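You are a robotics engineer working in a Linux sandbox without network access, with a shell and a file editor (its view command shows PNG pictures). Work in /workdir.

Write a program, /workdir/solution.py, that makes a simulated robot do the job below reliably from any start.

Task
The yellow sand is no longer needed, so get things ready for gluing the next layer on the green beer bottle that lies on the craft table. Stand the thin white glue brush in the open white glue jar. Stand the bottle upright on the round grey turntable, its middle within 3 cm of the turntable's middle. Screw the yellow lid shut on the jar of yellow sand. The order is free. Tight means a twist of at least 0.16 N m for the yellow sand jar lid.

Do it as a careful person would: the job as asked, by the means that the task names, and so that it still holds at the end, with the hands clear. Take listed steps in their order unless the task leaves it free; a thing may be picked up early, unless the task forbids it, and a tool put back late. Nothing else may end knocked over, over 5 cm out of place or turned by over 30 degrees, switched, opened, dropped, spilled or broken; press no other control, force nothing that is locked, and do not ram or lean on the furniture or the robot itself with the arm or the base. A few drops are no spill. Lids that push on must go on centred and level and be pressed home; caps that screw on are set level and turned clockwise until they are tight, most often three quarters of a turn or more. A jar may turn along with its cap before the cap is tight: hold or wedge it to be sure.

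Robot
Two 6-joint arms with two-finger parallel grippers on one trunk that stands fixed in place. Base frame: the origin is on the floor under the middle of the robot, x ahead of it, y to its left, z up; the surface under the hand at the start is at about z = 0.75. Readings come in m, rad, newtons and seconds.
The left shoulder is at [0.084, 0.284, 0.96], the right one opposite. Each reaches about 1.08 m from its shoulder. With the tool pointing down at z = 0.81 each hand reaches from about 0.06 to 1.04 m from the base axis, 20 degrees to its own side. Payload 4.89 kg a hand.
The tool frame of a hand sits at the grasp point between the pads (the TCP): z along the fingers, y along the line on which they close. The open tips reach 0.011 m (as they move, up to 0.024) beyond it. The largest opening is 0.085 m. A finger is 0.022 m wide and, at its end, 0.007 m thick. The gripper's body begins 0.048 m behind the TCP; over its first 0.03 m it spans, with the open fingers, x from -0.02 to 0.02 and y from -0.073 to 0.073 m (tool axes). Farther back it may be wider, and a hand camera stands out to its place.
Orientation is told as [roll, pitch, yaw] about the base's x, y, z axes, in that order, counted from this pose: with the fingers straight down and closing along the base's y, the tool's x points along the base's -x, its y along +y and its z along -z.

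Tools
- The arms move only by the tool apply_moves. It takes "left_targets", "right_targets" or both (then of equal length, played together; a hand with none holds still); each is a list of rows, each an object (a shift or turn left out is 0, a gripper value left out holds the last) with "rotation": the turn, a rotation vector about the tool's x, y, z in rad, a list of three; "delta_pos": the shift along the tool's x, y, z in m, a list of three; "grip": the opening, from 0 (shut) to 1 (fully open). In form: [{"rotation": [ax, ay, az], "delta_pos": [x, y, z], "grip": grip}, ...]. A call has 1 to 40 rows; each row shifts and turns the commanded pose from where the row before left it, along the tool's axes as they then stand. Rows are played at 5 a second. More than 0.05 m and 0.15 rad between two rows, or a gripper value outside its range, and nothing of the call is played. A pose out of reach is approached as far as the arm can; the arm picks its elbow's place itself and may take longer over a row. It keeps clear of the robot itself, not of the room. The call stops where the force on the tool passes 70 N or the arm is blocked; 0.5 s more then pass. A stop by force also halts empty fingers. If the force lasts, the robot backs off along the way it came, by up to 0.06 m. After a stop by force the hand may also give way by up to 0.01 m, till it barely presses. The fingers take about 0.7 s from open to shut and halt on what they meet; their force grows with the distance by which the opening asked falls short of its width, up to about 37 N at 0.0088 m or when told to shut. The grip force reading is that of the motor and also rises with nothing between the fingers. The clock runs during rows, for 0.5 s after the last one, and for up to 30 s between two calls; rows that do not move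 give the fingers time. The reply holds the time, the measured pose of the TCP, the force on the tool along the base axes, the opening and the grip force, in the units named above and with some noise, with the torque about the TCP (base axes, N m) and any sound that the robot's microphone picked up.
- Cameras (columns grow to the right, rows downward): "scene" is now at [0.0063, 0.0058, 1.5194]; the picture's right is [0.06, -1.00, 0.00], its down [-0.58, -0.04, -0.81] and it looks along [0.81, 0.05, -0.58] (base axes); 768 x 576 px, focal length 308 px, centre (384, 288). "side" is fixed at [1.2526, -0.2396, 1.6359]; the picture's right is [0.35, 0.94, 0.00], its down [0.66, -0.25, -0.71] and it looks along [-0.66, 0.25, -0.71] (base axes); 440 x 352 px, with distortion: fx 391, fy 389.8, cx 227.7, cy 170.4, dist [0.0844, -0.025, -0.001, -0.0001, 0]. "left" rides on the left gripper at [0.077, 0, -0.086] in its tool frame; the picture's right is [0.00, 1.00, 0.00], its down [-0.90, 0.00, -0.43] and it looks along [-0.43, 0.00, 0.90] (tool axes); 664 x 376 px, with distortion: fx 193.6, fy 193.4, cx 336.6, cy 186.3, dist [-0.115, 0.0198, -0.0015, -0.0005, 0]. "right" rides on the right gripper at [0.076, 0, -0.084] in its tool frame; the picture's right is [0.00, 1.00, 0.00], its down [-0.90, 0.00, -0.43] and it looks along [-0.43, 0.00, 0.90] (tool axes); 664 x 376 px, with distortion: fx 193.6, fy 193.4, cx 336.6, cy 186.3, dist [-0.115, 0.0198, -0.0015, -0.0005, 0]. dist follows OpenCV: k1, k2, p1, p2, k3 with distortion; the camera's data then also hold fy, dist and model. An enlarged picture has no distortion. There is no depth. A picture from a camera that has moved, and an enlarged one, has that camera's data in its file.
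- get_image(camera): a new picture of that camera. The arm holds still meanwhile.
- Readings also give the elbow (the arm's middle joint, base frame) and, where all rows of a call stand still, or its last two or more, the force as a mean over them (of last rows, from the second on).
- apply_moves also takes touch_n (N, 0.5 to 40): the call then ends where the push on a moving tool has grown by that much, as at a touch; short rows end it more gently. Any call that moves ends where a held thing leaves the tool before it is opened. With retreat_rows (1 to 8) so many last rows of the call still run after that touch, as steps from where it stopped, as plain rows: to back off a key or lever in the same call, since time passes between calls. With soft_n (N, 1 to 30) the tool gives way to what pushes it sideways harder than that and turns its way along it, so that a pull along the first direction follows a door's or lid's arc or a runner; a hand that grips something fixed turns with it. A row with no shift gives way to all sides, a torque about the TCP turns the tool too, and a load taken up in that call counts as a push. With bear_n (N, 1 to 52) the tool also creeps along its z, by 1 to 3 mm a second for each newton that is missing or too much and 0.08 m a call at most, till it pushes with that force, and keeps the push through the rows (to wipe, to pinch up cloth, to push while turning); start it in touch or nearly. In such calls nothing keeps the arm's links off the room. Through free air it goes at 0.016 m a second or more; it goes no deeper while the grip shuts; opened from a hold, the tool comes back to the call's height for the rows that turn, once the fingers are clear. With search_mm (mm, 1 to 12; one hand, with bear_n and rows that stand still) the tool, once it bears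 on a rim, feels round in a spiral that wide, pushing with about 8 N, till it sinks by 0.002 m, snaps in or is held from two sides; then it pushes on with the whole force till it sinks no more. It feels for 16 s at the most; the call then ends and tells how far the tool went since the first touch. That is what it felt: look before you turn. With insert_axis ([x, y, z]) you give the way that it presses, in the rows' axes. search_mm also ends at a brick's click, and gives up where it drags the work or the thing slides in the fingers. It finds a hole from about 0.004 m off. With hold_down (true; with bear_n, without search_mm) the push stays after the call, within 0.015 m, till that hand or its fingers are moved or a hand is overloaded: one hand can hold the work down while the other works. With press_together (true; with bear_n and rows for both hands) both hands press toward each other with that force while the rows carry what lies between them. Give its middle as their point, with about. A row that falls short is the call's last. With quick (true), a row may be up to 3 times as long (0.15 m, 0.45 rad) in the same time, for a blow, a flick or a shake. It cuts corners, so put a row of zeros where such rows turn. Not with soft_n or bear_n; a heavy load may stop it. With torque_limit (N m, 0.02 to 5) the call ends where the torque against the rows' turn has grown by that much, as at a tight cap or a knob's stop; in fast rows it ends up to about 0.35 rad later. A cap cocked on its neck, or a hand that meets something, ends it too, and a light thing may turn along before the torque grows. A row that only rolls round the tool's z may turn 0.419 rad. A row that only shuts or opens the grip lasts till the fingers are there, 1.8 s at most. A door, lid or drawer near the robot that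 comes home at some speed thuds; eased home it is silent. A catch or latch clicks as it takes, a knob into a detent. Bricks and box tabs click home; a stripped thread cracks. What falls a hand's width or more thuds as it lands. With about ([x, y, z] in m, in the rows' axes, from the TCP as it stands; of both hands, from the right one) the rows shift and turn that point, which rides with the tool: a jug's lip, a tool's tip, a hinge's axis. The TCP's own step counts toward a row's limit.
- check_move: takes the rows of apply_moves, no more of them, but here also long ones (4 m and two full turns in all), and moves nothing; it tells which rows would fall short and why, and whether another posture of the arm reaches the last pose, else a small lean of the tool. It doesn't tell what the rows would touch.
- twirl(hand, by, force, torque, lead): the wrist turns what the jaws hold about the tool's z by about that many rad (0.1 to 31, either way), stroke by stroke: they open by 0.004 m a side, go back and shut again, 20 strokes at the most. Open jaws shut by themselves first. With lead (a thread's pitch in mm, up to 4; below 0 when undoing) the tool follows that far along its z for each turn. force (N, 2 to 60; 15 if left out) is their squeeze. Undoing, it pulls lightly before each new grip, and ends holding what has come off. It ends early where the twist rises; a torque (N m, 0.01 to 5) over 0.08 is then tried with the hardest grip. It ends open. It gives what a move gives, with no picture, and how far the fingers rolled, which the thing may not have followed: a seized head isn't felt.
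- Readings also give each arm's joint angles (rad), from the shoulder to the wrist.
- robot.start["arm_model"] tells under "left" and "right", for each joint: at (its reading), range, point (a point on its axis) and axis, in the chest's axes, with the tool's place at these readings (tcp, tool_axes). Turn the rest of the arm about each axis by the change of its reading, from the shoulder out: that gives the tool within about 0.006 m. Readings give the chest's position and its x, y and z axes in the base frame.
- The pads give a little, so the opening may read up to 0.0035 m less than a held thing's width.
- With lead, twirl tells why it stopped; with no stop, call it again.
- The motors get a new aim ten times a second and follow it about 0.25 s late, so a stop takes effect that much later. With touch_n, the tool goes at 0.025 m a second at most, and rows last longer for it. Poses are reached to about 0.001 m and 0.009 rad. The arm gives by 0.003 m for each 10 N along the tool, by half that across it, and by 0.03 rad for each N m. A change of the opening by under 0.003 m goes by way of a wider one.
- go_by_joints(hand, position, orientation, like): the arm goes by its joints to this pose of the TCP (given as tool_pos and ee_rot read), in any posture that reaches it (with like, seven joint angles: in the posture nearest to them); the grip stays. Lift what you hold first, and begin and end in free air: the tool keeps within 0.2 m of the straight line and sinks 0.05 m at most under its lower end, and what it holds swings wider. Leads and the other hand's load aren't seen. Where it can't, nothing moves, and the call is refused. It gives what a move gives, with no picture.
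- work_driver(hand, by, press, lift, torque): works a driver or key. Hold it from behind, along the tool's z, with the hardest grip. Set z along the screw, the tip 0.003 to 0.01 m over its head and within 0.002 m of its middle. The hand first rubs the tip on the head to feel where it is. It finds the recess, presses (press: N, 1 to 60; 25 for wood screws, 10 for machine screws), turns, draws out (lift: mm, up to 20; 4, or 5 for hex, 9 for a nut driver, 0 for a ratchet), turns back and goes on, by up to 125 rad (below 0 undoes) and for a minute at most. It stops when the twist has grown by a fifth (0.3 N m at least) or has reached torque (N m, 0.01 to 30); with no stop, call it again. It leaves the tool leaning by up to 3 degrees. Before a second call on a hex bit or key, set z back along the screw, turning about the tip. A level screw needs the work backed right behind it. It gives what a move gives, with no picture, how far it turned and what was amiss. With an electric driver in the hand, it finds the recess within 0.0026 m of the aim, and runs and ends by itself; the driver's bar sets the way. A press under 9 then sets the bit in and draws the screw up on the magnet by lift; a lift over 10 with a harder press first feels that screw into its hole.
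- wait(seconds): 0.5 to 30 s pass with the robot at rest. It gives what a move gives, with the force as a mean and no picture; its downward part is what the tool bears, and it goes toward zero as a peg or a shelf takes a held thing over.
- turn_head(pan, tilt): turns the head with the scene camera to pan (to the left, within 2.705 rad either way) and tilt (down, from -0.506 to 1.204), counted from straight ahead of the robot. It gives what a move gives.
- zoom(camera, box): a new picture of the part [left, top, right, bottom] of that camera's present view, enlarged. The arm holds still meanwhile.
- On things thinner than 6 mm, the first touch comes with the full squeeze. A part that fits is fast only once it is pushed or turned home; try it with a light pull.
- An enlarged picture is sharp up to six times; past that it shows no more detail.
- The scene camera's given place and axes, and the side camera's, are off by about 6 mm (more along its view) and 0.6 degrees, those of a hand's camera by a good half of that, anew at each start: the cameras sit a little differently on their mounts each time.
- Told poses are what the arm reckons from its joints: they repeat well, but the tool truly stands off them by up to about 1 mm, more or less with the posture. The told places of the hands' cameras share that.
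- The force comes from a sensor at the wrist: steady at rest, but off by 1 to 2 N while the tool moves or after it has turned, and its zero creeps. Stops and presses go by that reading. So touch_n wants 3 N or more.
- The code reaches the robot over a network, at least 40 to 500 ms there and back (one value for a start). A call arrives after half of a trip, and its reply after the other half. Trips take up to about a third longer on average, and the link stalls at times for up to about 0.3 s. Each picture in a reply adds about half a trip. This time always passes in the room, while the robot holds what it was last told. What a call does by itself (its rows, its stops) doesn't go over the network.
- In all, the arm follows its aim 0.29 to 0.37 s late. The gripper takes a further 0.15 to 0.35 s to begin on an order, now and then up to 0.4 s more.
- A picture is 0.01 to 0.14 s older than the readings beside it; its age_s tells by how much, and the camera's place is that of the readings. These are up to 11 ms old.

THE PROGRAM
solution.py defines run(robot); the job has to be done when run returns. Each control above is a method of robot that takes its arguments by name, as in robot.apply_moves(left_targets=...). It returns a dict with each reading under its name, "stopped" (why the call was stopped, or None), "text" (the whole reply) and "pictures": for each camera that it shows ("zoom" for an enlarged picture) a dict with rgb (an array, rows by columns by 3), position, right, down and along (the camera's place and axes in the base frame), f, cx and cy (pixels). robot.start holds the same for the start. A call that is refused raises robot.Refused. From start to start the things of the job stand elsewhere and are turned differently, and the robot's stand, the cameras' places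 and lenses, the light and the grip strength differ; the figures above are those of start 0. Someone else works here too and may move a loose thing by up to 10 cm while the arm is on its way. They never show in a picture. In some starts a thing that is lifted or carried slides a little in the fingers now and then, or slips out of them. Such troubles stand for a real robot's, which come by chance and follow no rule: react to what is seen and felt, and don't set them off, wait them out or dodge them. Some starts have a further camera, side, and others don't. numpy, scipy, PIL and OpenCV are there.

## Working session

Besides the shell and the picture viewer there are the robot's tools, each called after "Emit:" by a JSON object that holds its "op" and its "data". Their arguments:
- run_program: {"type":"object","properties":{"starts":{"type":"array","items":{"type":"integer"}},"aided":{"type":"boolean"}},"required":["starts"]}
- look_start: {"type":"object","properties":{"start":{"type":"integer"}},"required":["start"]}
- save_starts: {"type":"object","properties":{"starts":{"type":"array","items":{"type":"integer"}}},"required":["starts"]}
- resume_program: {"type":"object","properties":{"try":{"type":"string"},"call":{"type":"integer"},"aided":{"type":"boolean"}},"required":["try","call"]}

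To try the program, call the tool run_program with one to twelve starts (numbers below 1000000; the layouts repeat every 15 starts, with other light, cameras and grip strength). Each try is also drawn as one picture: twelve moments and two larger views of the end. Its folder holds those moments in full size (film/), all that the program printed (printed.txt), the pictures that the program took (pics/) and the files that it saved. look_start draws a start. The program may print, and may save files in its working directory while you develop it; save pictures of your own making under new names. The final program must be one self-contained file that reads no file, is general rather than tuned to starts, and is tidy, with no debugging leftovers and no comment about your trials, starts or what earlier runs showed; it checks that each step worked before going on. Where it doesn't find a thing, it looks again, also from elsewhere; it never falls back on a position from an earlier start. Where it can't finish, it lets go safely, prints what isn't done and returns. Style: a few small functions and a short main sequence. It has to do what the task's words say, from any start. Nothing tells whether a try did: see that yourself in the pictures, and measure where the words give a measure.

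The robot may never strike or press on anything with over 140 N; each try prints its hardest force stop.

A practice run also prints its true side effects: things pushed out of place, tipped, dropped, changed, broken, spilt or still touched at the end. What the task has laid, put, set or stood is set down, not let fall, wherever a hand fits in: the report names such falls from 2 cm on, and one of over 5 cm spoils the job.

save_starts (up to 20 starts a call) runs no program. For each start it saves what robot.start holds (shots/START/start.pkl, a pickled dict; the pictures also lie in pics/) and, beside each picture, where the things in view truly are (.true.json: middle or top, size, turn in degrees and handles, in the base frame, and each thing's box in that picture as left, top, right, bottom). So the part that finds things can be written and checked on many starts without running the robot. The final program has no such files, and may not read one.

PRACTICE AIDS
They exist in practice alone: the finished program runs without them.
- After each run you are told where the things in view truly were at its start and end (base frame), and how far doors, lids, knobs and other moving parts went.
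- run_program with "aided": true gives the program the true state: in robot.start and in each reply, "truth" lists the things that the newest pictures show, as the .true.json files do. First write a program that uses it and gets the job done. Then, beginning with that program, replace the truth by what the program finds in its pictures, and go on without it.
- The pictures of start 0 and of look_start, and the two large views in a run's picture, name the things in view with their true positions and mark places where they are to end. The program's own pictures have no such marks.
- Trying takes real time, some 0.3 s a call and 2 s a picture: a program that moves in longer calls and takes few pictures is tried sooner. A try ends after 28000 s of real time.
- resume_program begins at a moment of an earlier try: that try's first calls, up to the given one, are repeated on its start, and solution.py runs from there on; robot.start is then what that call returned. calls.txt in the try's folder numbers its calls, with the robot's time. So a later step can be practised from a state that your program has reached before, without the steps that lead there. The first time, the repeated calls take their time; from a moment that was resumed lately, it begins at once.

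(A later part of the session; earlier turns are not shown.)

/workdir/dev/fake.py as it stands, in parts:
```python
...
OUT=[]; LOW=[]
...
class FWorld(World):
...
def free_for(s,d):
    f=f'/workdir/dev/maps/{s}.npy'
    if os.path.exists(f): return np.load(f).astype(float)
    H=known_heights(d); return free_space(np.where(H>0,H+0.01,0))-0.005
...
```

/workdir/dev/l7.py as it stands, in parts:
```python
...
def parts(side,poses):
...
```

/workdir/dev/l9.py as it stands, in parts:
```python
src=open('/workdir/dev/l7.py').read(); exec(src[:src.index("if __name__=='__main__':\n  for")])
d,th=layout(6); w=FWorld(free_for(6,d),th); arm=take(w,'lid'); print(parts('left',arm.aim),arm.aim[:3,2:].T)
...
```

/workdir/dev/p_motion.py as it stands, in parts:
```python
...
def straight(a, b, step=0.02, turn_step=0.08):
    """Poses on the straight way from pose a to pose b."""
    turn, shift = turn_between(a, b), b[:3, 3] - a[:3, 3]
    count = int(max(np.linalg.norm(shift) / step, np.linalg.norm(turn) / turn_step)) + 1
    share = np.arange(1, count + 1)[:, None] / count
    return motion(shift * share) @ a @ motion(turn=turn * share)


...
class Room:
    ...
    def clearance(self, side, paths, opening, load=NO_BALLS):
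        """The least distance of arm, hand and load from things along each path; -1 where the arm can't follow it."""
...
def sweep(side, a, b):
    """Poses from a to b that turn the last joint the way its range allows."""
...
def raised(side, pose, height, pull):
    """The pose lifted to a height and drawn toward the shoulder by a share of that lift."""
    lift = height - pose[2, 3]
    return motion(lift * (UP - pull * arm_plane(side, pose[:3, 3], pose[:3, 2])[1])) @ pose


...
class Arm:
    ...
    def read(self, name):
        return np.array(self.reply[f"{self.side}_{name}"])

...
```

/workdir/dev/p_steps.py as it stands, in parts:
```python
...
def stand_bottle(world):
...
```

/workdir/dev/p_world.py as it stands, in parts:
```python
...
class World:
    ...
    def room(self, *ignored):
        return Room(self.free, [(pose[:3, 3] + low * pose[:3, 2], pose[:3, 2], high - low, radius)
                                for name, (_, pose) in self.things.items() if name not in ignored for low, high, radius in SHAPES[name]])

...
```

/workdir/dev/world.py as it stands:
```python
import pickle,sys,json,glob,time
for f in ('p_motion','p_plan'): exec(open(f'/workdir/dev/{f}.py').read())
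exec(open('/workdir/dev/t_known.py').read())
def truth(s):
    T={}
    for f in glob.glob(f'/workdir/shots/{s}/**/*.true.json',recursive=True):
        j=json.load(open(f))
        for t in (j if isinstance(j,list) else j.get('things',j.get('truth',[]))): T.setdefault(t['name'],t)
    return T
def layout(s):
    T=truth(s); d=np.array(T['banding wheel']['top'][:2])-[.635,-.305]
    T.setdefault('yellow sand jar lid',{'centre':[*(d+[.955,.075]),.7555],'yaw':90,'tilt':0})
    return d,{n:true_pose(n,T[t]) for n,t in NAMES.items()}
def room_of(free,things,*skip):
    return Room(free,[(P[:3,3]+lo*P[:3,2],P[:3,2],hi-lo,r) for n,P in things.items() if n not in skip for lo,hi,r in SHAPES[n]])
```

```bash
cd /workdir; cat dev/p_plan.py dev/p_world.py
```

```text
# ---------------------------------------------------------------- planning a grasp

def hold(slope, flip, point, edge, width):
    """A tool pose in a thing's frame. The fingers slope toward its foot, flip 1 puts the camera on the foot's side,
    and one end (edge 1 or -1) or the middle (0) of the fingertips' end edge lies at a point (x, z) of the thing."""
    way, upward = np.array([-np.cos(slope), 0, -np.sin(slope)]), np.array([-np.sin(slope), 0, np.cos(slope)])
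    return frame([point[0], 0, point[1]] - 0.011 * edge * upward - tip_reach(width) * way, -flip * upward, way)


STEEP = (1.37, 1.22, 1.07, 0.92, 0.77)
HOLDS = {
    "bottle": [hold(slope, flip, (-0.013, 0.118), 0, 0.076) for flip in (1, -1) for slope in (0.3, 0.15, 0.45)],
    "lid": [hold(slope, -1, (0.003, 0.0015), -1, 0.047) for slope in STEEP],
    "sand jar": [hold(slope, -1, (0.003, 0.054), -1, 0.047) for slope in STEEP],
    "brush": [hold(slope, 1, (-0.003, 0.13), 1, 0.007) for slope in (0.7, 0.5, 0.3)],
}
STEADYING = hold(0.12, 1, (-0.012, 0.028), 0, 0.047)
SCREWING = hold(np.pi / 2, 1, (0, 0.0745), 0, 0.047)
OPENINGS = {"bottle": FULL_OPENING, "lid": 0.062, "sand jar": 0.065, "brush": 0.03}
WIDTHS = {"bottle": 0.076, "lid": 0.047, "sand jar": 0.047, "brush": 0.0065}
DROPS = {"bottle": 0.05, "lid": 0.04, "sand jar": 0.04, "brush": 0.12}
SIGHTS = {"lid": (0.06, 0), "brush": (0.02, 0.5)}


def way_out(poses, distance=0.08):
    """The paths on which open fingers leave a thing: upward, or a shorter way backward where they lie flat."""
    closing = poses[..., :3, 1]
    ways = np.where(poses[..., 2:3, 2] < -0.66, unit(UP - closing * closing[..., 2:]), -0.65 * poses[..., :3, 2])
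    return motion(ways[..., None, :] * np.linspace(0, distance, 5)[:, None]) @ poses[..., None, :, :]


def load_of(name, grasp):
    """Balls in the tool frame that cover a thing which is held in this way."""
    balls = np.array([(0, 0, z, radius) for low, high, radius in SHAPES[name]
                      for z in np.arange(low + min(radius, (high - low) / 2), high, 0.02)])
    return np.c_[carry(np.linalg.inv(grasp), balls[:, :3]), balls[:, 3]]


def roomiest(gaps, poses):
    """The pose that, like its neighbours, has the most room, as (clearance, pose)."""
    best = np.argmax(np.minimum(gaps, 0.04) + 0.2 * ndimage.gaussian_filter1d(gaps.clip(-0.05, 0.08), 2, mode="nearest"))
    return gaps[best], poses[best]


def sightings(room, side, name, grasp, ends):
    """For tool poses that set a thing down: raised poses from which the hand's camera sees that place, and their clearances."""
    back, pitch = SIGHTS[name]
    shifts = np.outer(DROPS[name] + np.arange(0, 0.11, 0.02), UP) - back * unit(ends[..., None, :3, 2] * [1, 1, 0])
    poses = motion(shifts) @ ends[..., None, :, :] @ motion(turn=(0, pitch, 0))
    return poses, room.clearance(side, poses[..., None, :, :], WIDTHS[name], load_of(name, grasp))


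def best_hold(room, side, name, pose, grasp, bringing=False):
    """The roomiest tool pose with which a hold takes a thing from a pose or brings it there, as (clearance, tool pose)."""
    upright = abs(pose[2, 2]) > 0.7
    spins = ALL_ROUND if upright else np.linspace(-0.4, 0.4, 9) if name == "bottle" else np.zeros(1)
    poses = spun(pose, spins) @ grasp
    gaps = room.clearance(side, way_out(poses), OPENINGS[name]) - 0.01 * abs(spins) * (not upright)
    if bringing:
        way_down = motion(np.outer(np.linspace(0, DROPS[name], 5), UP)) @ poses[:, None]
        gaps = np.minimum(gaps, room.clearance(side, way_down, WIDTHS[name]))
    if bringing and upright and name in SIGHTS:
        gaps = np.minimum(gaps, sightings(room, side, name, grasp, poses)[1].max(-1))
    return roomiest(gaps, poses)


def plan_transfer(room, goal_room, name, pose, goal):
    """The arm, hold and tool pose with which a thing is best taken for its goal."""
    plans = []
    for side, (rank, grasp) in product(SIDES, enumerate(HOLDS[name])):
        gap_a, start = best_hold(room, side, name, pose, grasp)
        gap_b, end = best_hold(goal_room, side, name, goal, grasp, bringing=True)
        merit = min(gap_a, gap_b, 0.03) + 0.1 * (min(gap_a, 0.05) + min(gap_b, 0.05)) - 0.001 * rank
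        plans.append((merit, min(gap_a, gap_b), side, grasp, start, end))
    for _, gap, side, grasp, start, end in sorted(plans, key=lambda plan: -plan[0]):
        lifted, over = motion(0.04 * UP) @ start, motion(DROPS[name] * UP) @ end
        if gap > 0 and best_route(goal_room, side, lifted, over, OPENINGS[name], load_of(name, grasp))[0] > 0:
            return side, grasp, start
    raise Trouble(f"no arm can take the {name} to its place")


def arm_cylinders(side, poses, opening):
    """Cylinders that cover an arm's wrist and hand at some poses."""
    centres, radii, _ = arm_balls(side, poses)
    hand = np.vstack(hand_balls(opening))
    centres = np.concatenate([centres[:, -12:], carry(poses, hand[:, :3])], 1).reshape(-1, 3)
    radii = np.tile(np.concatenate([radii[-12:], hand[:, 3]]), len(poses))
    return [(centre - 0.7 * radius * UP, UP, 1.4 * radius, radius) for centre, radius in zip(centres, radii)]


# ---------------------------------------------------------------- what is known of the table

Held = namedtuple("Held", "name arm grasp home")
# What each thing is to be put on or in, and how high over that one's foot.
GOALS = {"bottle": ("turntable", 0.062), "lid": ("sand jar", 0.073), "brush": ("glue jar", 0.006), "sand jar": ("sand jar", 0)}


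def apart(name, a, b):
    """How far the ends of a thing move from one pose to another."""
    return np.linalg.norm(carry(a - b, np.outer([0, SHAPES[name][-1][1]], UP)), axis=1).max()


class World:
    """The arms, the things of the job as last seen, what is held, and the free space between all other things."""

    def __init__(self, robot):
        self.robot, self.arms = robot, {side: Arm(robot, side) for side in SIDES}
        self.things, self.views, self.head = {}, [], None
        self.free = free_space(np.full([len(axis) for axis in CELLS], TABLE + 0.25))
        self.held, self.lid_tight, self.misses = None, False, 0

    def state(self, name):
        return self.things[name].state if name in self.things else None

    def pose(self, name):
        if name not in self.things:
            self.misses += 1
            raise Trouble(f"the {name} is not to be seen")
        return self.things[name].pose

    def goal(self, name):
        base, height = GOALS[name]
        return motion(self.pose(base)[:3, 3] + height * UP)

    def move(self, name, pose):
        """Note a thing's new pose; gives how far that is from the old one."""
        distance = apart(name, pose, self.pose(name))
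        self.things[name] = self.things[name]._replace(pose=pose)
        return distance

    def room(self, *ignored):
        return Room(self.free, [(pose[:3, 3] + low * pose[:3, 2], pose[:3, 2], high - low, radius)
                                for name, (_, pose) in self.things.items() if name not in ignored for low, high, radius in SHAPES[name]])

    def goal_room(self, name):
        return self.room(name, GOALS[name][0])

    def other(self, arm):
        return next(other for other in self.arms.values() if other is not arm)

    def use(self, side):
        """An arm, with the other one out of its way."""
        arm = self.arms[side]
        self.other(arm).park(self.room().plus(arm_cylinders(side, arm.aim[None], arm.opening)))
        return arm

    def head_view(self):
        self.robot.turn_head(pan=0, tilt=0.8)
        return View(self.robot.get_image(camera="scene")["pictures"]["scene"])

    def survey(self):
        """Look the whole table over, from other places after each miss, and leave the hands clear of it."""
        rounds = [self.use(side).look_round(0.15 * (self.misses % 3)) for side in SIDES]
        self.use("left")
        self.views, self.head = sum(rounds, []), self.head_view()
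        self.things = find_things(self.views)
        heights = height_map([pair for views in rounds for pair in zip(views, views[1:] + views[:1])])
        tops = np.dstack([*np.meshgrid(*CELLS, indexing="ij"), heights])
        known = Room(np.ones((1, 1, 1)), self.room().cylinders)
        explained = np.min([known.gap(tops - depth * UP) for depth in (0.01, 0.035, 0.06)], 0) < 0.016
        self.free = free_space(np.where(explained | (heights < TABLE + 0.025), 0, heights))

    def inspect(self, view, name):
        """Find a thing again in a hand's close view; gives how far it has moved."""
        pose = find_near(view, self.things[name])
        if name == "bottle":
            pose = measure(view, name, (pose, self.pose(name)), ROLLING if self.state(name) == "lying bottle" else ADRIFT[:2])
        return self.move(name, pose)

    def track(self, name):
        """Follow a thing as it moves in the head's view, unless it is hidden there; gives how far it has moved."""
        view = self.head_view()
        try:
            shift = (find_near(view, self.things[name]) - find_near(self.head, self.things[name]))[:3, 3]
        except Trouble:
            return 0
        self.head = view
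        return self.move(name, motion(shift) @ self.pose(name))

    def inspect_held(self, view):
        """Measure how the held thing sits in the fingers now."""
        name, arm, grasp, _ = self.held
        pose = measure(view, name, [arm.measured() @ np.linalg.inv(grasp)], ADRIFT)
        self.held = self.held._replace(grasp=np.linalg.inv(pose) @ arm.measured())
```

```bash
cd /workdir; cat dev/p_steps.py; cat dev/fake.py; cat dev/both.sh
```

```text
# ---------------------------------------------------------------- taking, bringing and setting down

def holds(arm, name):
    return abs(arm.opening - WIDTHS[name]) < 0.004


def check_hold(arm, name):
    if not holds(arm, name):
        raise Trouble(f"the {name} is not in the {arm.side} hand")


def approach(world, name):
    """Bring an open hand near a thing, following it if it has been moved; gives the arm, its hold and its tool pose."""
    for _ in range(4):
        seen = world.pose(name)
        side, grasp, start = plan_transfer(world.room(name), world.goal_room(name), name, seen, world.goal(name))
        arm = world.use(side)
        arm.grip(OPENINGS[name])
        arm.travel(world.room(), way_out(start)[-1])
        if world.inspect(arm.look(close=name in ("lid", "sand jar")), name) < 0.012:
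            return arm, grasp, world.pose(name) @ np.linalg.inv(seen) @ start
    raise Trouble(f"the {name} does not stay in one place")


def take(world, name):
    """Grasp a thing in a way that suits its goal and lift it a little; gives the arm that holds it."""
    arm, grasp, start = approach(world, name)
    arm.go(way_out(start, 0.06)[-1], touch_n=10)
    if arm.feel(start, 6, 0.005) and np.linalg.norm((arm.aim - start)[:3, 3]) > 0.003:
        raise Trouble(f"the fingers met something on their way to the {name}")
    arm.grip(0)
    check_hold(arm, name)
    world.held = Held(name, arm, grasp, world.pose(name))
    arm.go(motion(0.04 * UP) @ arm.aim, 0.01)
    check_hold(arm, name)
    return arm


def release_pose(world, goal):
    """The tool pose that sets the held thing at a goal."""
    name, arm, grasp, _ = world.held
    gap, end = best_hold(world.goal_room(name), arm.side, name, goal, grasp, bringing=True)
    if gap < 0:
        raise Trouble(f"there is no room to set the {name} down")
    return end


def carry_to(world, pose):
    name, arm, grasp, _ = world.held
    arm.travel(world.room(name), pose, load_of(name, grasp))
    check_hold(arm, name)


def bring(world, goal):
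    """Carry the held thing to just above a goal; gives the tool pose that sets it there."""
    name, end = world.held.name, release_pose(world, goal)
    carry_to(world, motion(DROPS[name] * UP) @ end)
    return end


def sight_goal(world):
    """Carry the held thing to where the hand's camera sees what it is meant for, and find that again; gives the view."""
    name, arm, grasp, _ = world.held
    for _ in range(4):
        poses, gaps = sightings(world.room(name), arm.side, name, grasp, release_pose(world, world.goal(name)))
        carry_to(world, poses[np.argmax(gaps.clip(-1, 0.02))])
        view = arm.look(close=name == "lid")
        if world.inspect(view, GOALS[name][0]) < 0.012:
            return view
    raise Trouble(f"the {GOALS[name][0]} does not stay in one place")


def let_go(world):
    name, arm, grasp, _ = world.held
    world.held = None
    world.move(name, arm.aim @ np.linalg.inv(grasp))
    arm.grip(OPENINGS[name])
    arm.go(way_out(arm.aim)[-1])


def set_down(world, goal):
    """Bring the held thing to a goal, lower it till it stands and let it go."""
    name, arm, _, _ = world.held
    end = bring(world, goal)
    touched = arm.feel(motion(0.012 * UP) @ end, 4, 0.005) or arm.feel(motion(-0.02 * UP) @ end, 4, 0.002)
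    if not touched or arm.aim[2, 3] > end[2, 3] + 0.035:
        raise Trouble(f"the {name} does not come to stand at its place")
    let_go(world)


def recover(world):
    """After a failed step: free the hands, and put what is still held back where it was taken from."""
    held = world.held if world.held and holds(world.held.arm, world.held.name) else None
    for arm in world.arms.values():
        if not arm.parked and not (held and held.arm is arm):
            arm.grip(min(arm.opening + 0.02, FULL_OPENING))
            arm.follow(way_out(arm.aim))
    if held:
        with suppress(Trouble):
            world.use(held.arm.side).follow([motion(DROPS[held.name] / 2 * UP) @ held.arm.aim])
            bring(world, held.home)
        held.arm.feel(motion((TABLE - held.arm.aim[2, 3]) * UP) @ held.arm.aim, 4, 0.003)
        with suppress(Trouble):
            let_go(world)
    world.held = None


# ---------------------------------------------------------------- the sand jar

def lid_catches(arm, seat):
    """Press the held lid onto its seat, and tell by a light pull whether the jar comes along."""
    arm.go(motion(0.01 * UP) @ seat)
    alone = arm.weight()
    arm.feel(motion(-0.006 * UP) @ seat, 5, 0.001)
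    LOG("press", (arm.aim - seat)[:3, 3] * 1000)
    arm.go(motion(0.008 * UP) @ arm.aim, 0.003)
    after = arm.weight()
    LOG("weights", alone, after, arm.weight())
    return after - alone > 0.7


def put_lid_on(world):
    arm = take(world, "lid")
    for offset in [np.zeros(3), *(0.0013 * level(np.arange(7) * 2.4))]:
        world.inspect_held(sight_goal(world))
        seat = motion(offset) @ bring(world, world.goal("lid"))
        if lid_catches(arm, seat):
            arm.feel(motion(-0.006 * UP) @ seat, 4, 0.001)
            let_go(world)
            del world.things["lid"]
            world.things["sand jar"] = Seen("capped jar", world.pose("sand jar"))
            return
        arm.go(motion(DROPS["lid"] * UP) @ seat)
    raise Trouble("the lid does not go onto the jar")


def hand_over(world, pose, grasp):
    """Take the held jar over with the other hand, at this tool pose."""
    giver, taker = world.held.arm, world.other(world.held.arm)
    taker.grip(0.07)
    taker.travel(world.room().plus(arm_cylinders(giver.side, giver.aim[None], giver.opening)), way_out(pose)[-1])
    taker.go(pose, touch_n=8)
    taker.grip(0)
    check_hold(taker, "sand jar")
    world.held = world.held._replace(arm=taker, grasp=grasp)
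    giver.grip(0.07)
    giver.go(way_out(giver.aim)[-1])


def tighten(arm, room, lid, pose):
    """Turn a lid whose jar is held fast, from this tool pose; True if it has come tight."""
    arm.travel(room, way_out(pose, 0.03)[-1])
    arm.go(motion((measure(arm.look(close=True), "lid", [lid], ADRIFT) - lid)[:3, 3]) @ pose, touch_n=8)
    tight = any("rose to the torque" in arm.twirl(by=10, force=30, torque=0.27, lead=3.6) for _ in range(2))
    arm.grip(0.07)
    arm.go(way_out(arm.aim, 0.04)[-1])
    return tight


def screw_lid(world):
    """Lift the jar clear of the clutter, where one hand can hold it while the other turns the lid, and put it back."""
    arm = take(world, "sand jar")
    helper, room, (_, _, grasp, home) = world.other(arm), world.room("sand jar"), world.held
    place = motion([0.62, 0.1 * SIDES[arm.side], 1.06])
    turning = rolled(arm.side, (place @ SCREWING)[:3, 3], -UP, np.linspace(-2.7, 2.7, 10))
    poses = spun(place, ALL_ROUND) @ STEADYING
    steady = roomiest(room.plus(arm_cylinders(arm.side, turning, 0.062)).clearance(helper.side, way_out(poses), 0.07), poses)[1]
    beside = room.plus(arm_cylinders(helper.side, way_out(steady)[::2], 0.07))
    offer = best_hold(beside, arm.side, "sand jar", place, grasp)[1]
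    carry_to(world, offer)
    world.move("sand jar", place)
    hand_over(world, steady, STEADYING)
    world.lid_tight = tighten(arm, beside, motion(GOALS["lid"][1] * UP) @ place, turning[0])
    hand_over(world, offer, grasp)
    world.use(arm.side)
    set_down(world, home)


def shut_jar(world):
    if world.state("sand jar") == "open jar":
        world.lid_tight = False
        put_lid_on(world)
    screw_lid(world)


def jar_is_shut(world):
    return world.state("sand jar") == "capped jar" and world.lid_tight


# ---------------------------------------------------------------- the bottle and the brush

def stand_bottle(world):
    take(world, "bottle")
    for _ in range(3):
        bring(world, world.goal("bottle"))
        if world.track("turntable") < 0.012:
            break
    set_down(world, world.goal("bottle"))


def bottle_stands(world):
    return (world.state("bottle") == "standing bottle" and "turntable" in world.things
            and apart("bottle", world.pose("bottle"), world.goal("bottle")) < 0.022)


def stand_brush(world):
    take(world, "brush")
    sight_goal(world)
    set_down(world, world.goal("brush"))


def brush_stands(world):
    return "brush" not in world.things and "glue jar" in world.things and handle_shows(world.views, world.pose("glue jar"))


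# ---------------------------------------------------------------- the job

Step = namedtuple("Step", "task do done")
STEPS = [Step("screw the yellow lid shut on the sand jar", shut_jar, jar_is_shut),
         Step("stand the bottle on the middle of the turntable", stand_bottle, bottle_stands),
         Step("stand the brush in the glue jar", stand_brush, brush_stands)]
TRIES = 4


def run(robot):
    world, undone, tries = World(robot), STEPS, Counter()
    for _ in range(len(STEPS) * TRIES + 3):
        try:
            world.survey()
            undone = [step for step in STEPS if not step.done(world)]
            step = next((step for step in undone if tries[step] < TRIES), None)
            if step is None:
                break
            tries[step] += 1
            step.do(world)
        except (Trouble, robot.Refused) as trouble:
            print(f"Trouble: {trouble}")
            recover(world)
    print("\n".join(f"Not done: {step.task}" for step in undone) or "The job is done.")
import pickle,sys,json,glob,time,os
for f in ('p_motion','p_view','p_find','p_plan','p_world','p_steps','t_known'): exec(open(f'/workdir/dev/{f}.py').read())
src=open('/workdir/dev/world.py').read(); exec(src[src.index('def truth'):])
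def LOG(*a): pass
OUT=[]; LOW=[]
class FArm(Arm):
    def __init__(s,side): s.side=side; s.rest=Arm(type('R',(),{'start':{side+'_ee_rot':[0,0,0],side+'_tool_pos':[0,0,0]}}),side).rest; s.aim=s.rest; s.w=FULL_OPENING; s.n=0
    opening=property(lambda s:s.w)
    def measured(s): return s.aim
    def follow(s,poses,**k):
        if not arm_balls(s.side,np.array(poses))[2].all(): LOW.append('UNREACH:'+sys._getframe(3).f_code.co_name)
        s.aim=poses[-1]
    def feel(s,pose,*a):
        f=sys._getframe(1).f_locals
        s.aim=f.get('end',f.get('seat',pose)); return 'start' not in f
    def grip(s,o):
        f=sys._getframe(1).f_locals; s.w=o or WIDTHS[f.get('name','sand jar')]
    def weight(s): s.n+=1; return s.n
    def twirl(s,**k): s.aim=spun(s.aim,RNG.uniform(1,5.3)); return 'rose to the torque'
    def look(s,close=False): return None
    def travel(s,room,pose,load=NO_BALLS):
        g=best_route(room,s.side,s.aim,pose,s.w,load)[0]
        if g<0.012: LOW.append(f'{sys._getframe(1).f_code.co_name}<{sys._getframe(2).f_code.co_name}:{g*1000:.0f}')
        Arm.travel(s,room,pose,load)
class FWorld(World):
    def __init__(s,free,th):
        s.arms={k:FArm(k) for k in SIDES}; s.free=free; s.held=None; s.misses=0
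        st={'bottle':'lying bottle','brush':'lying brush','sand jar':'open jar'}; s.things={n:Seen(st.get(n,n),P) for n,P in th.items()}
    def inspect(s,*a): return 0
    def track(s,*a): return 0
    def inspect_held(s,view): pass
def measure(v,n,g,f): return g[0]
_pt=plan_transfer
def plan_transfer(room,gr,n,p,g):
    r=_pt(room,gr,n,p,g); b,e=best_hold(gr,r[0],n,g,r[1],True)
    OUT.append(f"{n[:3]} {r[0][0]}{[i for i,h in enumerate(HOLDS[n]) if h is r[1]][0]} {best_hold(room,r[0],n,p,r[1])[0]*1000:.0f}/{b*1000:.0f} az{np.degrees(np.arctan2(e[1,2],e[0,2])):.0f}"); return r
def play(free,th,steps=(shut_jar,stand_bottle,stand_brush)):
    w=FWorld(free,th); OUT.clear(); LOW.clear()
    for step in steps:
        try: step(w); w.use('left'); w.use('right')
        except Trouble as e:
            import traceback; OUT.append(f'FAIL({e} @{[f.name for f in traceback.extract_tb(e.__traceback__)][-3:-1]})'); w.held=None
            for a in w.arms.values(): a.aim=a.rest
    return ' | '.join(OUT)+'  '+' '.join(LOW)
def free_for(s,d):
    f=f'/workdir/dev/maps/{s}.npy'
    if os.path.exists(f): return np.load(f).astype(float)
    H=known_heights(d); return free_space(np.where(H>0,H+0.01,0))-0.005
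RNG=np.random.default_rng(0); TILT=float(os.environ.get('TILT',0))
if __name__=='__main__':
    for s in [int(a) for a in sys.argv[1:]] or range(15):
        d,th=layout(s); print(s,play(free_for(s,d),th,[globals()[k] for k in os.environ.get('STEPS','shut_jar stand_bottle stand_brush').split()]),flush=True)
#!/bin/bash
cd /workdir; export OMP_NUM_THREADS=1 OPENBLAS_NUM_THREADS=1
python $1 0 2 4 6 8 10 12 14 > /tmp/a.txt 2>&1 & python $1 1 3 5 7 9 11 13 > /tmp/b.txt 2>&1; wait; cat /tmp/a.txt /tmp/b.txt | sort -n -s
```

```bash
cd /workdir; cat dev/p_view.py dev/p_find.py
```

```text
# ---------------------------------------------------------------- pictures

def ramp(values, low, high):
    return np.clip((values - low) / (high - low), 0, 1)


def grid_of(reach, cell):
    """The x and y of the cells that lie within a reach (or one for x and one for y) of the origin."""
    return np.meshgrid(*(np.arange(-half, half + 1) * cell for half in np.rint(np.ones(2) * reach / cell)))


class View:
    """A picture without distortion, with its camera's lens and pose (x to the right, y down, z ahead)."""

    def __init__(self, picture, mount=np.eye(4)):
        f, centre = picture["f"], (picture["cx"] - 0.5, picture["cy"] - 0.5)
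        self.lens = np.array([[f, 0, centre[0]], [0, picture.get("fy", f), centre[1]], [0, 0, 1]])
        self.rgb = cv2.undistort(picture["rgb"], self.lens, np.array(picture.get("dist", [0.0] * 5))).astype(np.float32)
        self.pose = frame(picture["position"], unit(picture["right"]), unit(picture["along"])) @ mount

    @cached_property
    def tints(self):
        """How far each pixel is of the colours that tell things from the wooden table, from 0 to 1."""
        red, green, blue = np.moveaxis(np.log(self.rgb + 8), -1, 0)
        warm, sunny = red - green, green - blue
        light = self.rgb[..., 0] / np.percentile(self.rgb[..., 0], 80)
        yellow = ramp(sunny, 0.6, 0.92) * ramp(warm, -0.15, -0.05) * ramp(warm, 0.55, 0.4)
        pale = ramp(abs(warm) + abs(sunny), 0.75, 0.25) * ramp(light, 0.25, 0.4)
        return {"yellow": yellow, "bright yellow": yellow * ramp(light, 0.6, 0.8), "pale": pale, "white": pale * ramp(light, 0.55, 0.8),
                "green": ramp(sunny - 2 * warm, 0.35, 0.8) * ramp(sunny, 0.1, 0.35), "dark": ramp(light, 1.2, 0)}

    def project(self, points):
        rays = carry(self.lens @ np.linalg.inv(self.pose)[:3], points)
        return rays[..., :2] / rays[..., 2:]

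    def flat(self, image, plane, reach, cell):
        """An image of this view, drawn on a grid in a pose's x-y plane; NaN where it isn't seen."""
        x, y = grid_of(reach, cell)
        cells = [[cell, 0, x.min()], [0, cell, y.min()], [0, 0, 0], [0, 0, 1]]
        return cv2.warpPerspective(image, self.lens @ (np.linalg.inv(self.pose) @ plane @ cells)[:3], x.shape[::-1],
                                   flags=cv2.INTER_LINEAR | cv2.WARP_INVERSE_MAP, borderValue=(np.nan,) * 4)


def settle(view, image, pose, edges, freedoms):
    """Move a pose by its freedoms (rows of shift and turn) till its edges best part bright from dark in an image of the view."""
    steps = np.array(list(product(range(-4, 5), repeat=len(freedoms))))
    for share in (1, 0.5, 0.25, 0.1, 0.04):
        points, ways = edges(carry(np.linalg.inv(pose), view.pose[:3, 3])[0])
        poses = pose @ motion(*np.hsplit(share * steps @ freedoms, 2))
        pixels = (view.project(carry(poses, points + sign * max(0.003 * share, 0.0008) * ways)) for sign in (-1, 1))
        inner, outer = (ndimage.map_coordinates(image, part.T[::-1], order=1, cval=np.nan) for part in pixels)
        contrast = np.nan_to_num(inner - outer).mean(0) - 0.002 * share * abs(steps).sum(1)
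        pose = poses[np.argmax(contrast)]
    return contrast.max(), pose


def cylinder_edges(low, high, radius, eye):
    """Points on a cylinder's outline as an eye sees it, and the ways outward."""
    heading, half = np.arctan2(eye[1], eye[0]), np.arccos(min(radius / np.hypot(*eye[:2]), 1))
    ring, near = level(heading + ALL_ROUND), np.cos(ALL_ROUND) > np.cos(half)
    parts = [(z, way, sign) for z, sign in ((low, -1), (high, 1)) for way in ring[near != (sign * (eye[2] - z) > 0)]]
    parts += [(z, level(heading + side * half), 0) for z in np.arange(low, high, radius / 10) for side in (-1, 1)]
    return np.array([(radius * way + z * UP, unit(way + sign * UP)) for z, way, sign in parts]).swapaxes(0, 1)


def finger_edges(_eye):
    """Points (tool frame) on the outline of the open fingers as the hand's camera sees it, and the ways outward."""
    half, tip = FULL_OPENING / 2, tip_reach(FULL_OPENING)
    edges = [((-0.007, half, tip), (0.007, half, tip), (0, 0, 1)),
             ((0.01, half + 0.002, tip - 0.001), (0.01, half + 0.005, tip - 0.001), (0, 0, 1)),
             ((-0.011, half, -0.022), (-0.011, half, 0.006), (-1, 0, 0)),
             ((0.011, half + 0.007, 0.002), (0.011, half + 0.007, 0.007), (0, 1, 0))]
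    points = np.concatenate([np.linspace(a, b, 8) * (1, sign, 1) for a, b, _ in edges for sign in (-1, 1)])
    return points, np.repeat([np.multiply(way, (1, sign, 1)) for *_, way in edges for sign in (-1, 1)], 8, 0)


def mount_error(views, tool):
    """A hand camera's shift on its mount, from where the dark fingers show in views of which the last is at this tool pose."""
    darkness = -np.max([view.rgb.max(-1) for view in views], 0)
    seen = settle(views[-1], darkness, tool, finger_edges, 0.003 * np.eye(6)[:3])[1]
    return motion((tool - seen)[:3, 3] @ views[-1].pose[:3, :3])


def stereo(a, b, reach=0.56, cell=0.0025):
    """Points on the edges that two views from the same height show."""
    eye, step = a.pose[:3, 3], b.pose[:3, 3] - a.pose[:3, 3]
    plane = frame([eye[0] + 0.05, eye[1], TABLE], unit(step * [1, 1, 0]), UP)
    logs = [view.flat(np.log(view.rgb + 40), plane, reach, cell) for view in (a, b)]
    images = [np.nan_to_num(120 * (log - 3.6)).astype(np.uint8) for log in logs]
    matcher = cv2.StereoSGBM_create(-48, 128, 5, P1=200, P2=1200, disp12MaxDiff=1, preFilterCap=31, uniquenessRatio=15,
                                    speckleWindowSize=20, speckleRange=1)
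    shifts = matcher.compute(*(np.pad(image, ((0, 0), (80, 48), (0, 0))) for image in images))[:, 80:-48] / 16 * cell
    edges = abs(cv2.Sobel(cv2.GaussianBlur(logs[0], (0, 0), 0.8), -1, 1, 0, scale=1 / 8)).max(-1) > 0.018
    x, y, shifts = (values[edges & (shifts > 0)] for values in (*grid_of(reach, cell), shifts))
    points = carry(plane, np.stack([x, y, 0 * x], -1))
    return points + (eye - points) * (shifts / (shifts + np.linalg.norm(step)))[:, None]


def height_map(pairs):
    """The height of what stands on each cell of the area, where at least three pairs of views agree on it."""
    levels = TABLE + np.arange(0, 0.36, CELL)
    bins = [np.append(axis, axis[-1] + CELL) - CELL / 2 for axis in (*CELLS, levels)]
    votes = sum(ndimage.maximum_filter1d(np.histogramdd(stereo(*pair), bins)[0] >= 2, 3).astype(int) for pair in pairs)
    return ((votes >= 3) * levels).max(-1)


# ---------------------------------------------------------------- finding things

def disc(radius, hole=0):
    return lambda x, y: (hole <= np.hypot(x, y)) & (np.hypot(x, y) < radius)


def bars(*parts):
    """The outline of cylinders (from, to, radius) that lie along x."""
    return lambda x, y: np.any([(low < x) & (x < high) & (abs(y) < radius) for low, high, radius in parts], 0)


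def lying(name):
    """A lying thing's pose, in a frame on the table under its middle."""
    return frame([-SHAPES[name][-1][1] / 2, 0, SHAPES[name][0][2]], UP, np.array([1, 0, 0]))


Seen = namedtuple("Seen", "state pose")
# How a thing looks in one of its states: its half size, the least fit that tells it from afar and from close by,
# marks (a tint that fills an outline at some height) and its pose in the marks' frame.
Look = namedtuple("Look", "thing size far near marks pose", defaults=[np.eye(4)])
LOOKS = {
    "turntable": Look("turntable", 0.09, 0.25, 0.22, [("pale", 0.062, disc(0.09))]),
    "glue jar": Look("glue jar", 0.034, 0.2, 0.15, [("pale", 0.09, disc(0.028)), ("pale", 0.06, disc(0.034)), ("pale", 0.02, disc(0.034))]),
    "open jar": Look("sand jar", 0.024, 0.07, 0.25, [("pale", 0.078, disc(0.0215, 0.0185)), ("yellow", 0.022, disc(0.02))]),
    "capped jar": Look("sand jar", 0.024, 0.16, 0.4, [("bright yellow", 0.078, disc(0.024))]),
    "lid": Look("lid", 0.024, 0.18, 0.4, [("bright yellow", 0.006, disc(0.024))]),
    "lying bottle": Look("bottle", 0.14, 0.27, 0.22, [
        ("green", 0.037, bars((-0.13, 0.04, 0.032), (0.04, 0.07, 0.022), (0.07, 0.135, 0.013)))], lying("bottle")),
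    "standing bottle": Look("bottle", 0.034, 0.15, 0, [("green", z, disc(0.032)) for z in (0.14, 0.08, 0.2)], motion(0.062 * UP)),
    "lying brush": Look("brush", 0.095, 0.21, 0.3, [
        ("white", 0.004, bars((-0.05, 0.0865, 0.0035))), ("dark", 0.004, bars((-0.073, -0.05, 0.0035)))], lying("brush")),
}
HANDLE = Look("brush", 0.03, 0.35, 0, [("white", 0, bars((-0.03, 0.03, 0.0025)))])

# The tint and cylinder by whose outline a thing is measured, and the ways in which it may be off (shift and turn).
OUTLINES = {"lid": ("yellow", (0, 0.0085, 0.0237)), "bottle": ("green", (0.008, 0.17, 0.0327))}
ADRIFT = 0.002 * np.eye(6)[:3]
ROLLING = np.array([(0, 0.003, 0, 0, 0, 0), (0, 0, 0.006, 0, 0, 0), (0, 0.001, 0, 0.012, 0, 0)])


def edge_filter(outline, size, cell, heading):
    """Weights that compare what lies just inside an outline with what lies just outside."""
    width = max(1.5 * cell, 0.0015)
    x, y = grid_of(size + 3 * width, cell / 3)
    inside = outline(x * np.cos(heading) + y * np.sin(heading), y * np.cos(heading) - x * np.sin(heading))
    inside = cv2.blur(inside.astype(np.float32), (3, 3))[len(x) // 2 % 3::3, len(x) // 2 % 3::3]
    weights = inside - cv2.GaussianBlur(inside, (0, 0), width / cell)
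    return weights / weights.clip(0).sum()


def match(views, look, plane, reach, cell, headings):
    """How well, from 0 to 1, and in which frame the views best show a look's marks on a part of a plane."""
    border = round((look.size + 0.005) / cell) + 5
    layers = []
    for tint, height, _ in look.marks:
        flats = np.array([view.flat(view.tints[tint], plane @ motion(height * UP), reach + border * cell, cell) for view in views])
        layers.append(np.nansum(flats, 0) / np.maximum(np.isfinite(flats).sum(0), len(views) / 5, dtype=np.float32))
    x, y = grid_of(reach + border * cell, cell)
    inner, matches = np.s_[border:-border, border:-border], []
    for heading in headings:
        fits = [cv2.filter2D(layer, -1, edge_filter(mark[2], look.size, cell, heading)) for layer, mark in zip(layers, look.marks)]
        fit = np.prod(np.clip(fits, 0, 1), 0)[inner] ** (1 / len(fits))
        best = np.argmax(fit)
        matches.append((fit.flat[best], plane @ frame([x[inner].flat[best], y[inner].flat[best], 0], level(heading), UP)))
    return max(matches, key=lambda found: found[0])


def find(views, look, plane, reach, coarse, fine):
    """How well and at which pose the views show a look: all its marks on a coarse grid, then the first on a fine one."""
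    lies = look.pose[2, 2] == 0
    fit, plane = match(views, look, plane, reach, coarse, ALL_ROUND if lies else [0.0])
    headings = np.radians(np.arange(-4, 4.1, 0.5)) if lies else [0.0]
    return fit, match(views, look._replace(marks=look.marks[:1]), plane, 2 * coarse, fine, headings)[1] @ look.pose


def find_things(views):
    """The state and pose of each thing that views of the whole table show."""
    table, reach = motion([*AREA.mean(0), TABLE]), np.array([0.4, 0.75])
    found = {state: find(views, look, table, reach, 0.004, 0.0015) for state, look in LOOKS.items()}
    margins = {state: fit / LOOKS[state].far for state, (fit, _) in found.items()}
    return {LOOKS[state].thing: Seen(state, found[state][1]) for state in sorted(found, key=margins.get) if margins[state] > 1}


def find_near(view, seen):
    """The pose at which one view shows a thing near where it was seen before."""
    look = LOOKS[seen.state]
    fit, pose = find([view], look, seen.pose @ np.linalg.inv(look.pose), 0.12, 0.002, 0.0004)
    if fit < look.near:
        raise Trouble(f"the {look.thing} is no longer where it was")
    return pose


def measure(view, name, guesses, freedoms):
    """The pose near one of some guesses at which a thing's outline best fits a view."""
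    tint, cylinder = OUTLINES[name]
    fits = [settle(view, view.tints[tint], guess, partial(cylinder_edges, *cylinder), freedoms) for guess in guesses]
    fit, pose = max(fits, key=lambda found: found[0])
    if fit < 0.2:
        raise Trouble(f"the {name} does not show where it should")
    return pose


def handle_shows(views, jar):
    """Whether the clearest views show the brush's handle rising from a jar."""
    middle, leans = jar[:3, 3] + 0.14 * UP, np.radians(np.arange(-24, 25, 3))
    planes = [frame(middle, UP, unit((view.pose[:3, 3] - middle) * [1, 1, 0])) for view in views]
    fits = [match([view], HANDLE, plane, np.array([0.004, 0.036]), 0.0015, leans)[0] for view, plane in zip(views, planes)]
    return np.mean(sorted(fits)[-5:]) > HANDLE.far
```

```bash
cd /workdir; cat dev/t_spy.py dev/t_dev.py dev/l7.py; cat dev/t_known.py | head -40; sed -n '/def truth/,$p' dev/world.py
```

```text
class Spy:
    """dev only: logs changes of the true state"""
    def __init__(s,robot):
        s.r=robot; s.start=robot.start; s.Refused=robot.Refused; s.T={}; s.last={}; s.tool={}; s.rel={}; s.t=0; s.pics=[]; s.tag=''; s.note(robot.start,'start')
    def note(s,r,call):
        s.t=r.get('t',s.t)
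        for side in SIDES:
            if side+'_tool_pos' in r:
                m=Rotation.from_euler('xyz',r[side+'_ee_rot']).as_matrix(); s.tool[side]=(frame(np.array(r[side+'_tool_pos']),-m[:,0],-m[:,2]),r[side+'_grasp_force'],r[side+'_width'])
        for k in r:
            if not k.startswith(('left','right','chest','head','stopped','text','truth','pictures')) and k not in('t','taken') and 'times;' not in k and call not in('twirl','start'): print(f'  [{s.t:.0f}] {k}: {str(r[k])[:120]}')
        for t in r.get('truth',[]):
            n=t['name']
            if n=='banding wheel' and 'top' not in t: continue
            s.T[n]=t
            if n not in NAMES.values() and n not in ('rinsing glass','small spray bottle'): continue
            c=np.array(t.get('centre',t.get('top'))); holder=[k for k,(P,f,w) in s.tool.items() if f>8 and w>0.003 and np.linalg.norm(P[:3,3]-c)<0.08 and (n!='yellow sand jar' or P[2,3]-c[2]<0.045)]
            if holder:
                P=s.tool[holder[0]][0]; rel=(c-P[:3,3])@P[:3,:3]; old=s.rel.get(n)
                if old is None or old[0]!=holder[0]: s.rel[n]=(holder[0],rel)
                elif np.linalg.norm(rel-old[1])>0.0022: print(f'  [{s.t:.0f}] SLIDE {n} by {((rel-old[1])*1000).round(1)} at {c} tilt {t.get("tilt")}'); s.rel[n]=(holder[0],rel)
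                s.last[n]=c
            else:
                was=s.rel.pop(n,None)
                if n in s.last and np.linalg.norm(c-s.last[n])>0.005: print(f'  [{s.t:.0f}] {"LEFT HAND" if was else "MOVED"} {n} {s.last[n]} -> {c} yaw {t.get("yaw")} tilt {t.get("tilt")} tools {[P[:3,3] for P,_,_ in s.tool.values()]}')
                s.last[n]=c
    def __getattr__(s,name):
        def call(**k):
            r=getattr(s.r,name)(**k); s.note(r,name)
            for cam,p in r.get('pictures',{}).items():
                s.pics.append(dict(p,cam=k.get('camera',cam),tag=s.tag,t=s.t,tools={a:b[0] for a,b in s.tool.items()},widths={a:b[2] for a,b in s.tool.items()},truth={n:t for n,t in s.T.items() if n in NAMES.values()}))
            return r
        return call

# dev harness
import traceback
SPY=None
def LOG(*a):
    line=f'[{SPY.t:.0f}] '+' '.join(str(np.round(x,3)) if isinstance(x,(np.ndarray,float,np.floating)) else str(x) for x in a)
    open('log.txt','a').write(line+'\n')
def e_of(n,P):
    t=SPY.T.get(NAMES[n])
    if t is None: return '?'
    Q=true_pose(n,t); L=SHAPES[n][-1][1]
    return str((1000*(carry(P,np.array([L/2*UP]))-carry(Q,np.array([L/2*UP])))[0]).round(1))+f'a{np.degrees(np.arccos(np.clip(P[:3,2]@Q[:3,2],-1,1))):.1f}t{t.get("tilt")}'
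def wrap(owner,name,after=None,before=None):
    ns=owner if isinstance(owner,dict) else None
    f=ns[name] if ns else getattr(owner,name)
    def g(*a,**k):
        if before: before(*a,**k)
        r=f(*a,**k)
        if after: after(r,*a,**k)
        return r
    if ns: ns[name]=g
    else: setattr(owner,name,g)
def tag(t): SPY.tag=t
G=globals(); NS=[0]
def pre_survey(w): NS[0]+=1; tag('survey' if NS[0]==1 else f'survey{NS[0]}')
def post_survey(r,w):
    tag('close'); LOG('SURVEY',' | '.join(f'{s.state} {e_of(n,s.pose)}' for n,s in w.things.items())); np.save(f'free{NS[0]}.npy',w.free.astype(np.float16))
wrap(World,'survey',post_survey,pre_survey)
FITS=[]
wrap(G,'find',lambda r,*a: FITS.append(f'{r[0]*100:.0f}'))
wrap(G,'find_things',lambda r,*a: LOG('fits',' '.join(f'{k}={f}' for k,f in zip(LOOKS,FITS[-len(LOOKS):]))))
wrap(G,'settle',lambda r,*a: FITS.append(f's{r[0]*100:.0f}'))
wrap(World,'inspect',lambda r,w,v,n: LOG('inspect',n,'moved',r,FITS[-3:] if n=='bottle' else FITS[-1],e_of(n,w.pose(n))))
wrap(World,'track',lambda r,w,n: LOG('track',r,FITS[-2:],e_of(n,w.pose(n))))
wrap(G,'measure',lambda r,v,n,g,f: LOG('measure',n,FITS[-1],'shift',(r-g[-1])[:3,3]*1000,e_of(n,r)) if f is ADRIFT else None)
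wrap(G,'plan_transfer',lambda r,room,gr,n,p,g: LOG('plan',n,r[0],[i for i,h in enumerate(HOLDS[n]) if h is r[1]],best_hold(room,r[0],n,p,r[1])[0],best_hold(gr,r[0],n,g,r[1],True)[0]))
wrap(G,'handle_shows',lambda r,*a: LOG('handle',r))
wrap(G,'let_go',None,lambda w: LOG('let go',w.held.name,e_of(w.held.name,w.held.arm.aim@np.linalg.inv(w.held.grasp)),'foot z',(w.held.arm.aim@np.linalg.inv(w.held.grasp))[2,3]))
wrap(Arm,'twirl',lambda r,a,**k: LOG('twirl',{k:v for k,v in a.reply.items() if not k.startswith(('left','right','chest','head','truth','text','pictures'))}))
wrap(G,'recover',None,lambda w: LOG('RECOVER',traceback.format_exc()[-600:]))
def post_take(arm,w,n):
    if n=='bottle':
        arm.weight(); F,Q=arm.read('force'),arm.read('torque'); P=arm.aim@np.linalg.inv(w.held.grasp)
        LOG('lifted',F,Q,'com z',((arm.aim[:3,3]+np.cross(F,Q)/(F@F))-P[:3,3])@P[:3,2],arm.read('grasp_force'),arm.opening)
wrap(G,'take',post_take)
_run=run
def run(robot):
    global SPY
    SPY=Spy(robot)
    try: _run(SPY)
    finally:
        for p in SPY.pics: p['rgb']=cv2.imencode('.png',p['rgb'])[1]
        pickle.dump(SPY.pics,open('pics.pkl','wb'))
src=open('/workdir/dev/fake.py').read(); exec(src[:src.index("if __name__")])
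def parts(side,poses):
    places, ways = poses[..., :3, 3], poses[..., :3, 2]
    base, out, across, axis = arm_plane(side, places, ways)
    inward = -SIDES[side] * across
    wrist = places - HAND * ways - WRIST_OUT * axis
    end = wrist - WRIST_SIDE * inward
    span = np.linalg.norm(end - base, axis=-1)
    bend = np.arccos(np.clip((span**2 + UPPER_ARM**2 - FOREARM**2) / (2 * span * UPPER_ARM), -1, 1))
    rise = (np.arcsin((end[..., 2] - base[2]) / span) + bend)[..., None]
    elbow = base + UPPER_ARM * (np.cos(rise) * out + np.sin(rise) * UP)
    kink = np.arctan2(axis[..., 2], dot(axis, out)) - np.arctan2((end - elbow)[..., 2], dot(end - elbow, out))
    return np.stack([span,dot(end-base,out),wrist[...,0],kink,dot(ways,across),dot(ways,out),roll_of(side,poses)],-1)
if __name__=='__main__':
  for s in (1,12):
    d,th=layout(s); w=FWorld(free_for(s,d),th); goal=w.goal('bottle'); room=w.goal_room('bottle')
    for k in (0,2,3,5):
        poses=spun(goal,ALL_ROUND)@HOLDS['bottle'][k]; az=np.degrees(np.arctan2(poses[:,1,2],poses[:,0,2])); o=np.argsort(az); o=o[(az[o]>-50)&(az[o]<110)]
        g0=room.clearance('right',poses[:,None],0.085); g1=room.clearance('right',way_out(poses),0.085)
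        print(s,k,' '.join(f'{az[i]:.0f}:{g0[i]*1000:.0f}/{g1[i]*1000:.0f}'.replace('-1000','x') for i in o if g0[i]>-0.01))
  d,th=layout(1); w=FWorld(free_for(1,d),th); e=best_hold(w.goal_room('bottle'),'right','bottle',w.goal('bottle'),HOLDS['bottle'][2],0.05)[1]
  a=way_out(e)[-1]; print(parts('right',way_out(e))); b=w.arms['right'].rest
  print(parts('right',sweep('right',raised('right',a,1.2,0),b))[::4])

import pickle, time
np.set_printoptions(precision=3,suppress=True,linewidth=200)
NAMES={'bottle':'beer bottle','turntable':'banding wheel','sand jar':'yellow sand jar','lid':'yellow sand jar lid','glue jar':'glue jar','brush':'glue brush'}
def known_heights(d):
    X,Y=np.meshgrid(np.arange(*AREA[:,0],CELL)-d[0],np.arange(*AREA[:,1],CELL)-d[1],indexing='ij'); H=np.zeros_like(X)
    for x,y,top,r in [(.846,.343,.772,.117),(.9,-.29,.807,.082),(.945,-.125,.782,.05),(.77,-.435,.80,.031),(.545,.495,.875,.048),(.8,-.005,.85,.036),(.815,-.095,.81,.03),(.55,.005,.831,.025),(.558,-.09,.831,.025),(.677,-.076,.79,.042),(.677,-.076,.832,.012),(.545,-.435,.85,.015),(.54,-.188,.975,.02),(.56,-.185,.975,.02),(.59,-.18,.975,.02),(.56,-.185,.88,.03)]:
        m=np.hypot(X-x,Y-y)<r+.003; H[m]=np.maximum(H[m],top)
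    H[(abs(X-.585)<.075)&(abs(Y+.58)<.11)]=.925
    return H
free_of=free_space
def true_pose(n,t):
    L=SHAPES[n][-1][1] if n!='sand jar' else 0.078
    if n=='turntable': return motion(np.array(t['top'])-L*UP)
    c=np.array(t['centre']); yaw=np.radians(t['yaw'])
    if n=='bottle' and t['tilt']>45: ax=level(yaw-np.pi/2); return frame(c-L/2*ax,UP,ax)
    if n=='brush' and t['tilt']<45: ax=-level(yaw); return frame(c-L/2*ax,UP,ax)
    return motion(c-L/2*UP)
def truth(s):
    T={}
    for f in glob.glob(f'/workdir/shots/{s}/**/*.true.json',recursive=True):
        j=json.load(open(f))
        for t in (j if isinstance(j,list) else j.get('things',j.get('truth',[]))): T.setdefault(t['name'],t)
    return T
def layout(s):
    T=truth(s); d=np.array(T['banding wheel']['top'][:2])-[.635,-.305]
    T.setdefault('yellow sand jar lid',{'centre':[*(d+[.955,.075]),.7555],'yaw':90,'tilt':0})
    return d,{n:true_pose(n,T[t]) for n,t in NAMES.items()}
def room_of(free,things,*skip):
    return Room(free,[(P[:3,3]+lo*P[:3,2],P[:3,2],hi-lo,r) for n,P in things.items() if n not in skip for lo,hi,r in SHAPES[n]])
```

```bash
cd /workdir; cat > dev/m1.py <<'E'
src=open('/workdir/dev/l7.py').read(); exec(src[:src.rindex("if __name__")])
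np.set_printoptions(precision=3,suppress=True,linewidth=200)
d,th=layout(1); w=FWorld(free_for(1,d),th)
stand_bottle(w); a=w.arms['right']; print(OUT, a.aim[:3,3], a.aim[:3,2]); print(parts('right',a.aim[None]))
b=a.rest
for lift,pull in product((0,0.08,0.19),(-0.5,0,0.5)):
    oa,ob=(raised('right',p,max(a.aim[2,3],b[2,3])+lift,pull) for p in (a.aim,b))
    legs=straight(a.aim,oa),sweep('right',oa,ob),straight(ob,b)
    P=parts('right',np.concatenate(legs))
    print(lift,pull,[round(float(w.room().clearance('right',l,0.085)),3) for l in legs],P.min(0),P.max(0))
E
python dev/m1.py
```

```text
['bot r0 62/49 az24'] [ 0.539 -0.375  0.95 ] [ 0.873  0.389 -0.296]
[[ 0.181  0.18   0.284  2.602  0.858  0.42  -0.544]]
0 -0.5 [-0.006, 0.113, 0.262] [ 0.189  0.188  0.291 -0.146  0.     0.    -0.544] [0.627 0.401 0.446 2.485 0.858 0.42  0.   ]
0 0 [-1.0, 0.108, 0.262] [ 0.18   0.176  0.28  -0.146  0.     0.    -0.544] [0.627 0.401 0.446 2.498 0.858 0.42  0.   ]
0 0.5 [-1.0, -1.0, 0.262] [ 0.151  0.051  0.188 -0.146  0.     0.    -0.544] [0.627 0.401 0.446 2.528 0.869 0.42  0.   ]
0.08 -0.5 [-0.006, 0.192, 0.262] [ 0.188  0.188  0.29  -0.376  0.     0.    -0.544] [0.715 0.441 0.476 2.488 0.858 0.42  0.   ]
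0.08 0 [-1.0, 0.181, 0.262] [ 0.18   0.176  0.28  -0.361  0.     0.    -0.544] [0.691 0.401 0.446 2.497 0.858 0.42  0.   ]
0.08 0.5 [-1.0, -1.0, 0.259] [ 0.151  0.002  0.157 -0.357  0.     0.    -0.544] [0.668 0.401 0.446 2.53  0.882 0.42  0.   ]
0.19 -0.5 [-0.006, -1.0, -1.0] [ 0.188  0.188  0.29  -0.935  0.     0.    -0.544] [0.835 0.496 0.516 2.486 0.858 0.42  0.   ]
0.19 0 [-1.0, 0.255, 0.262] [ 0.18   0.176  0.28  -0.729  0.     0.    -0.544] [0.783 0.401 0.446 2.499 0.858 0.42  0.   ]
0.19 0.5 [-1.0, -1.0, 0.259] [ 0.151 -0.1    0.114 -1.156  0.    -0.083 -0.544] [0.738 0.401 0.446 2.529 0.923 0.42  0.   ]
```

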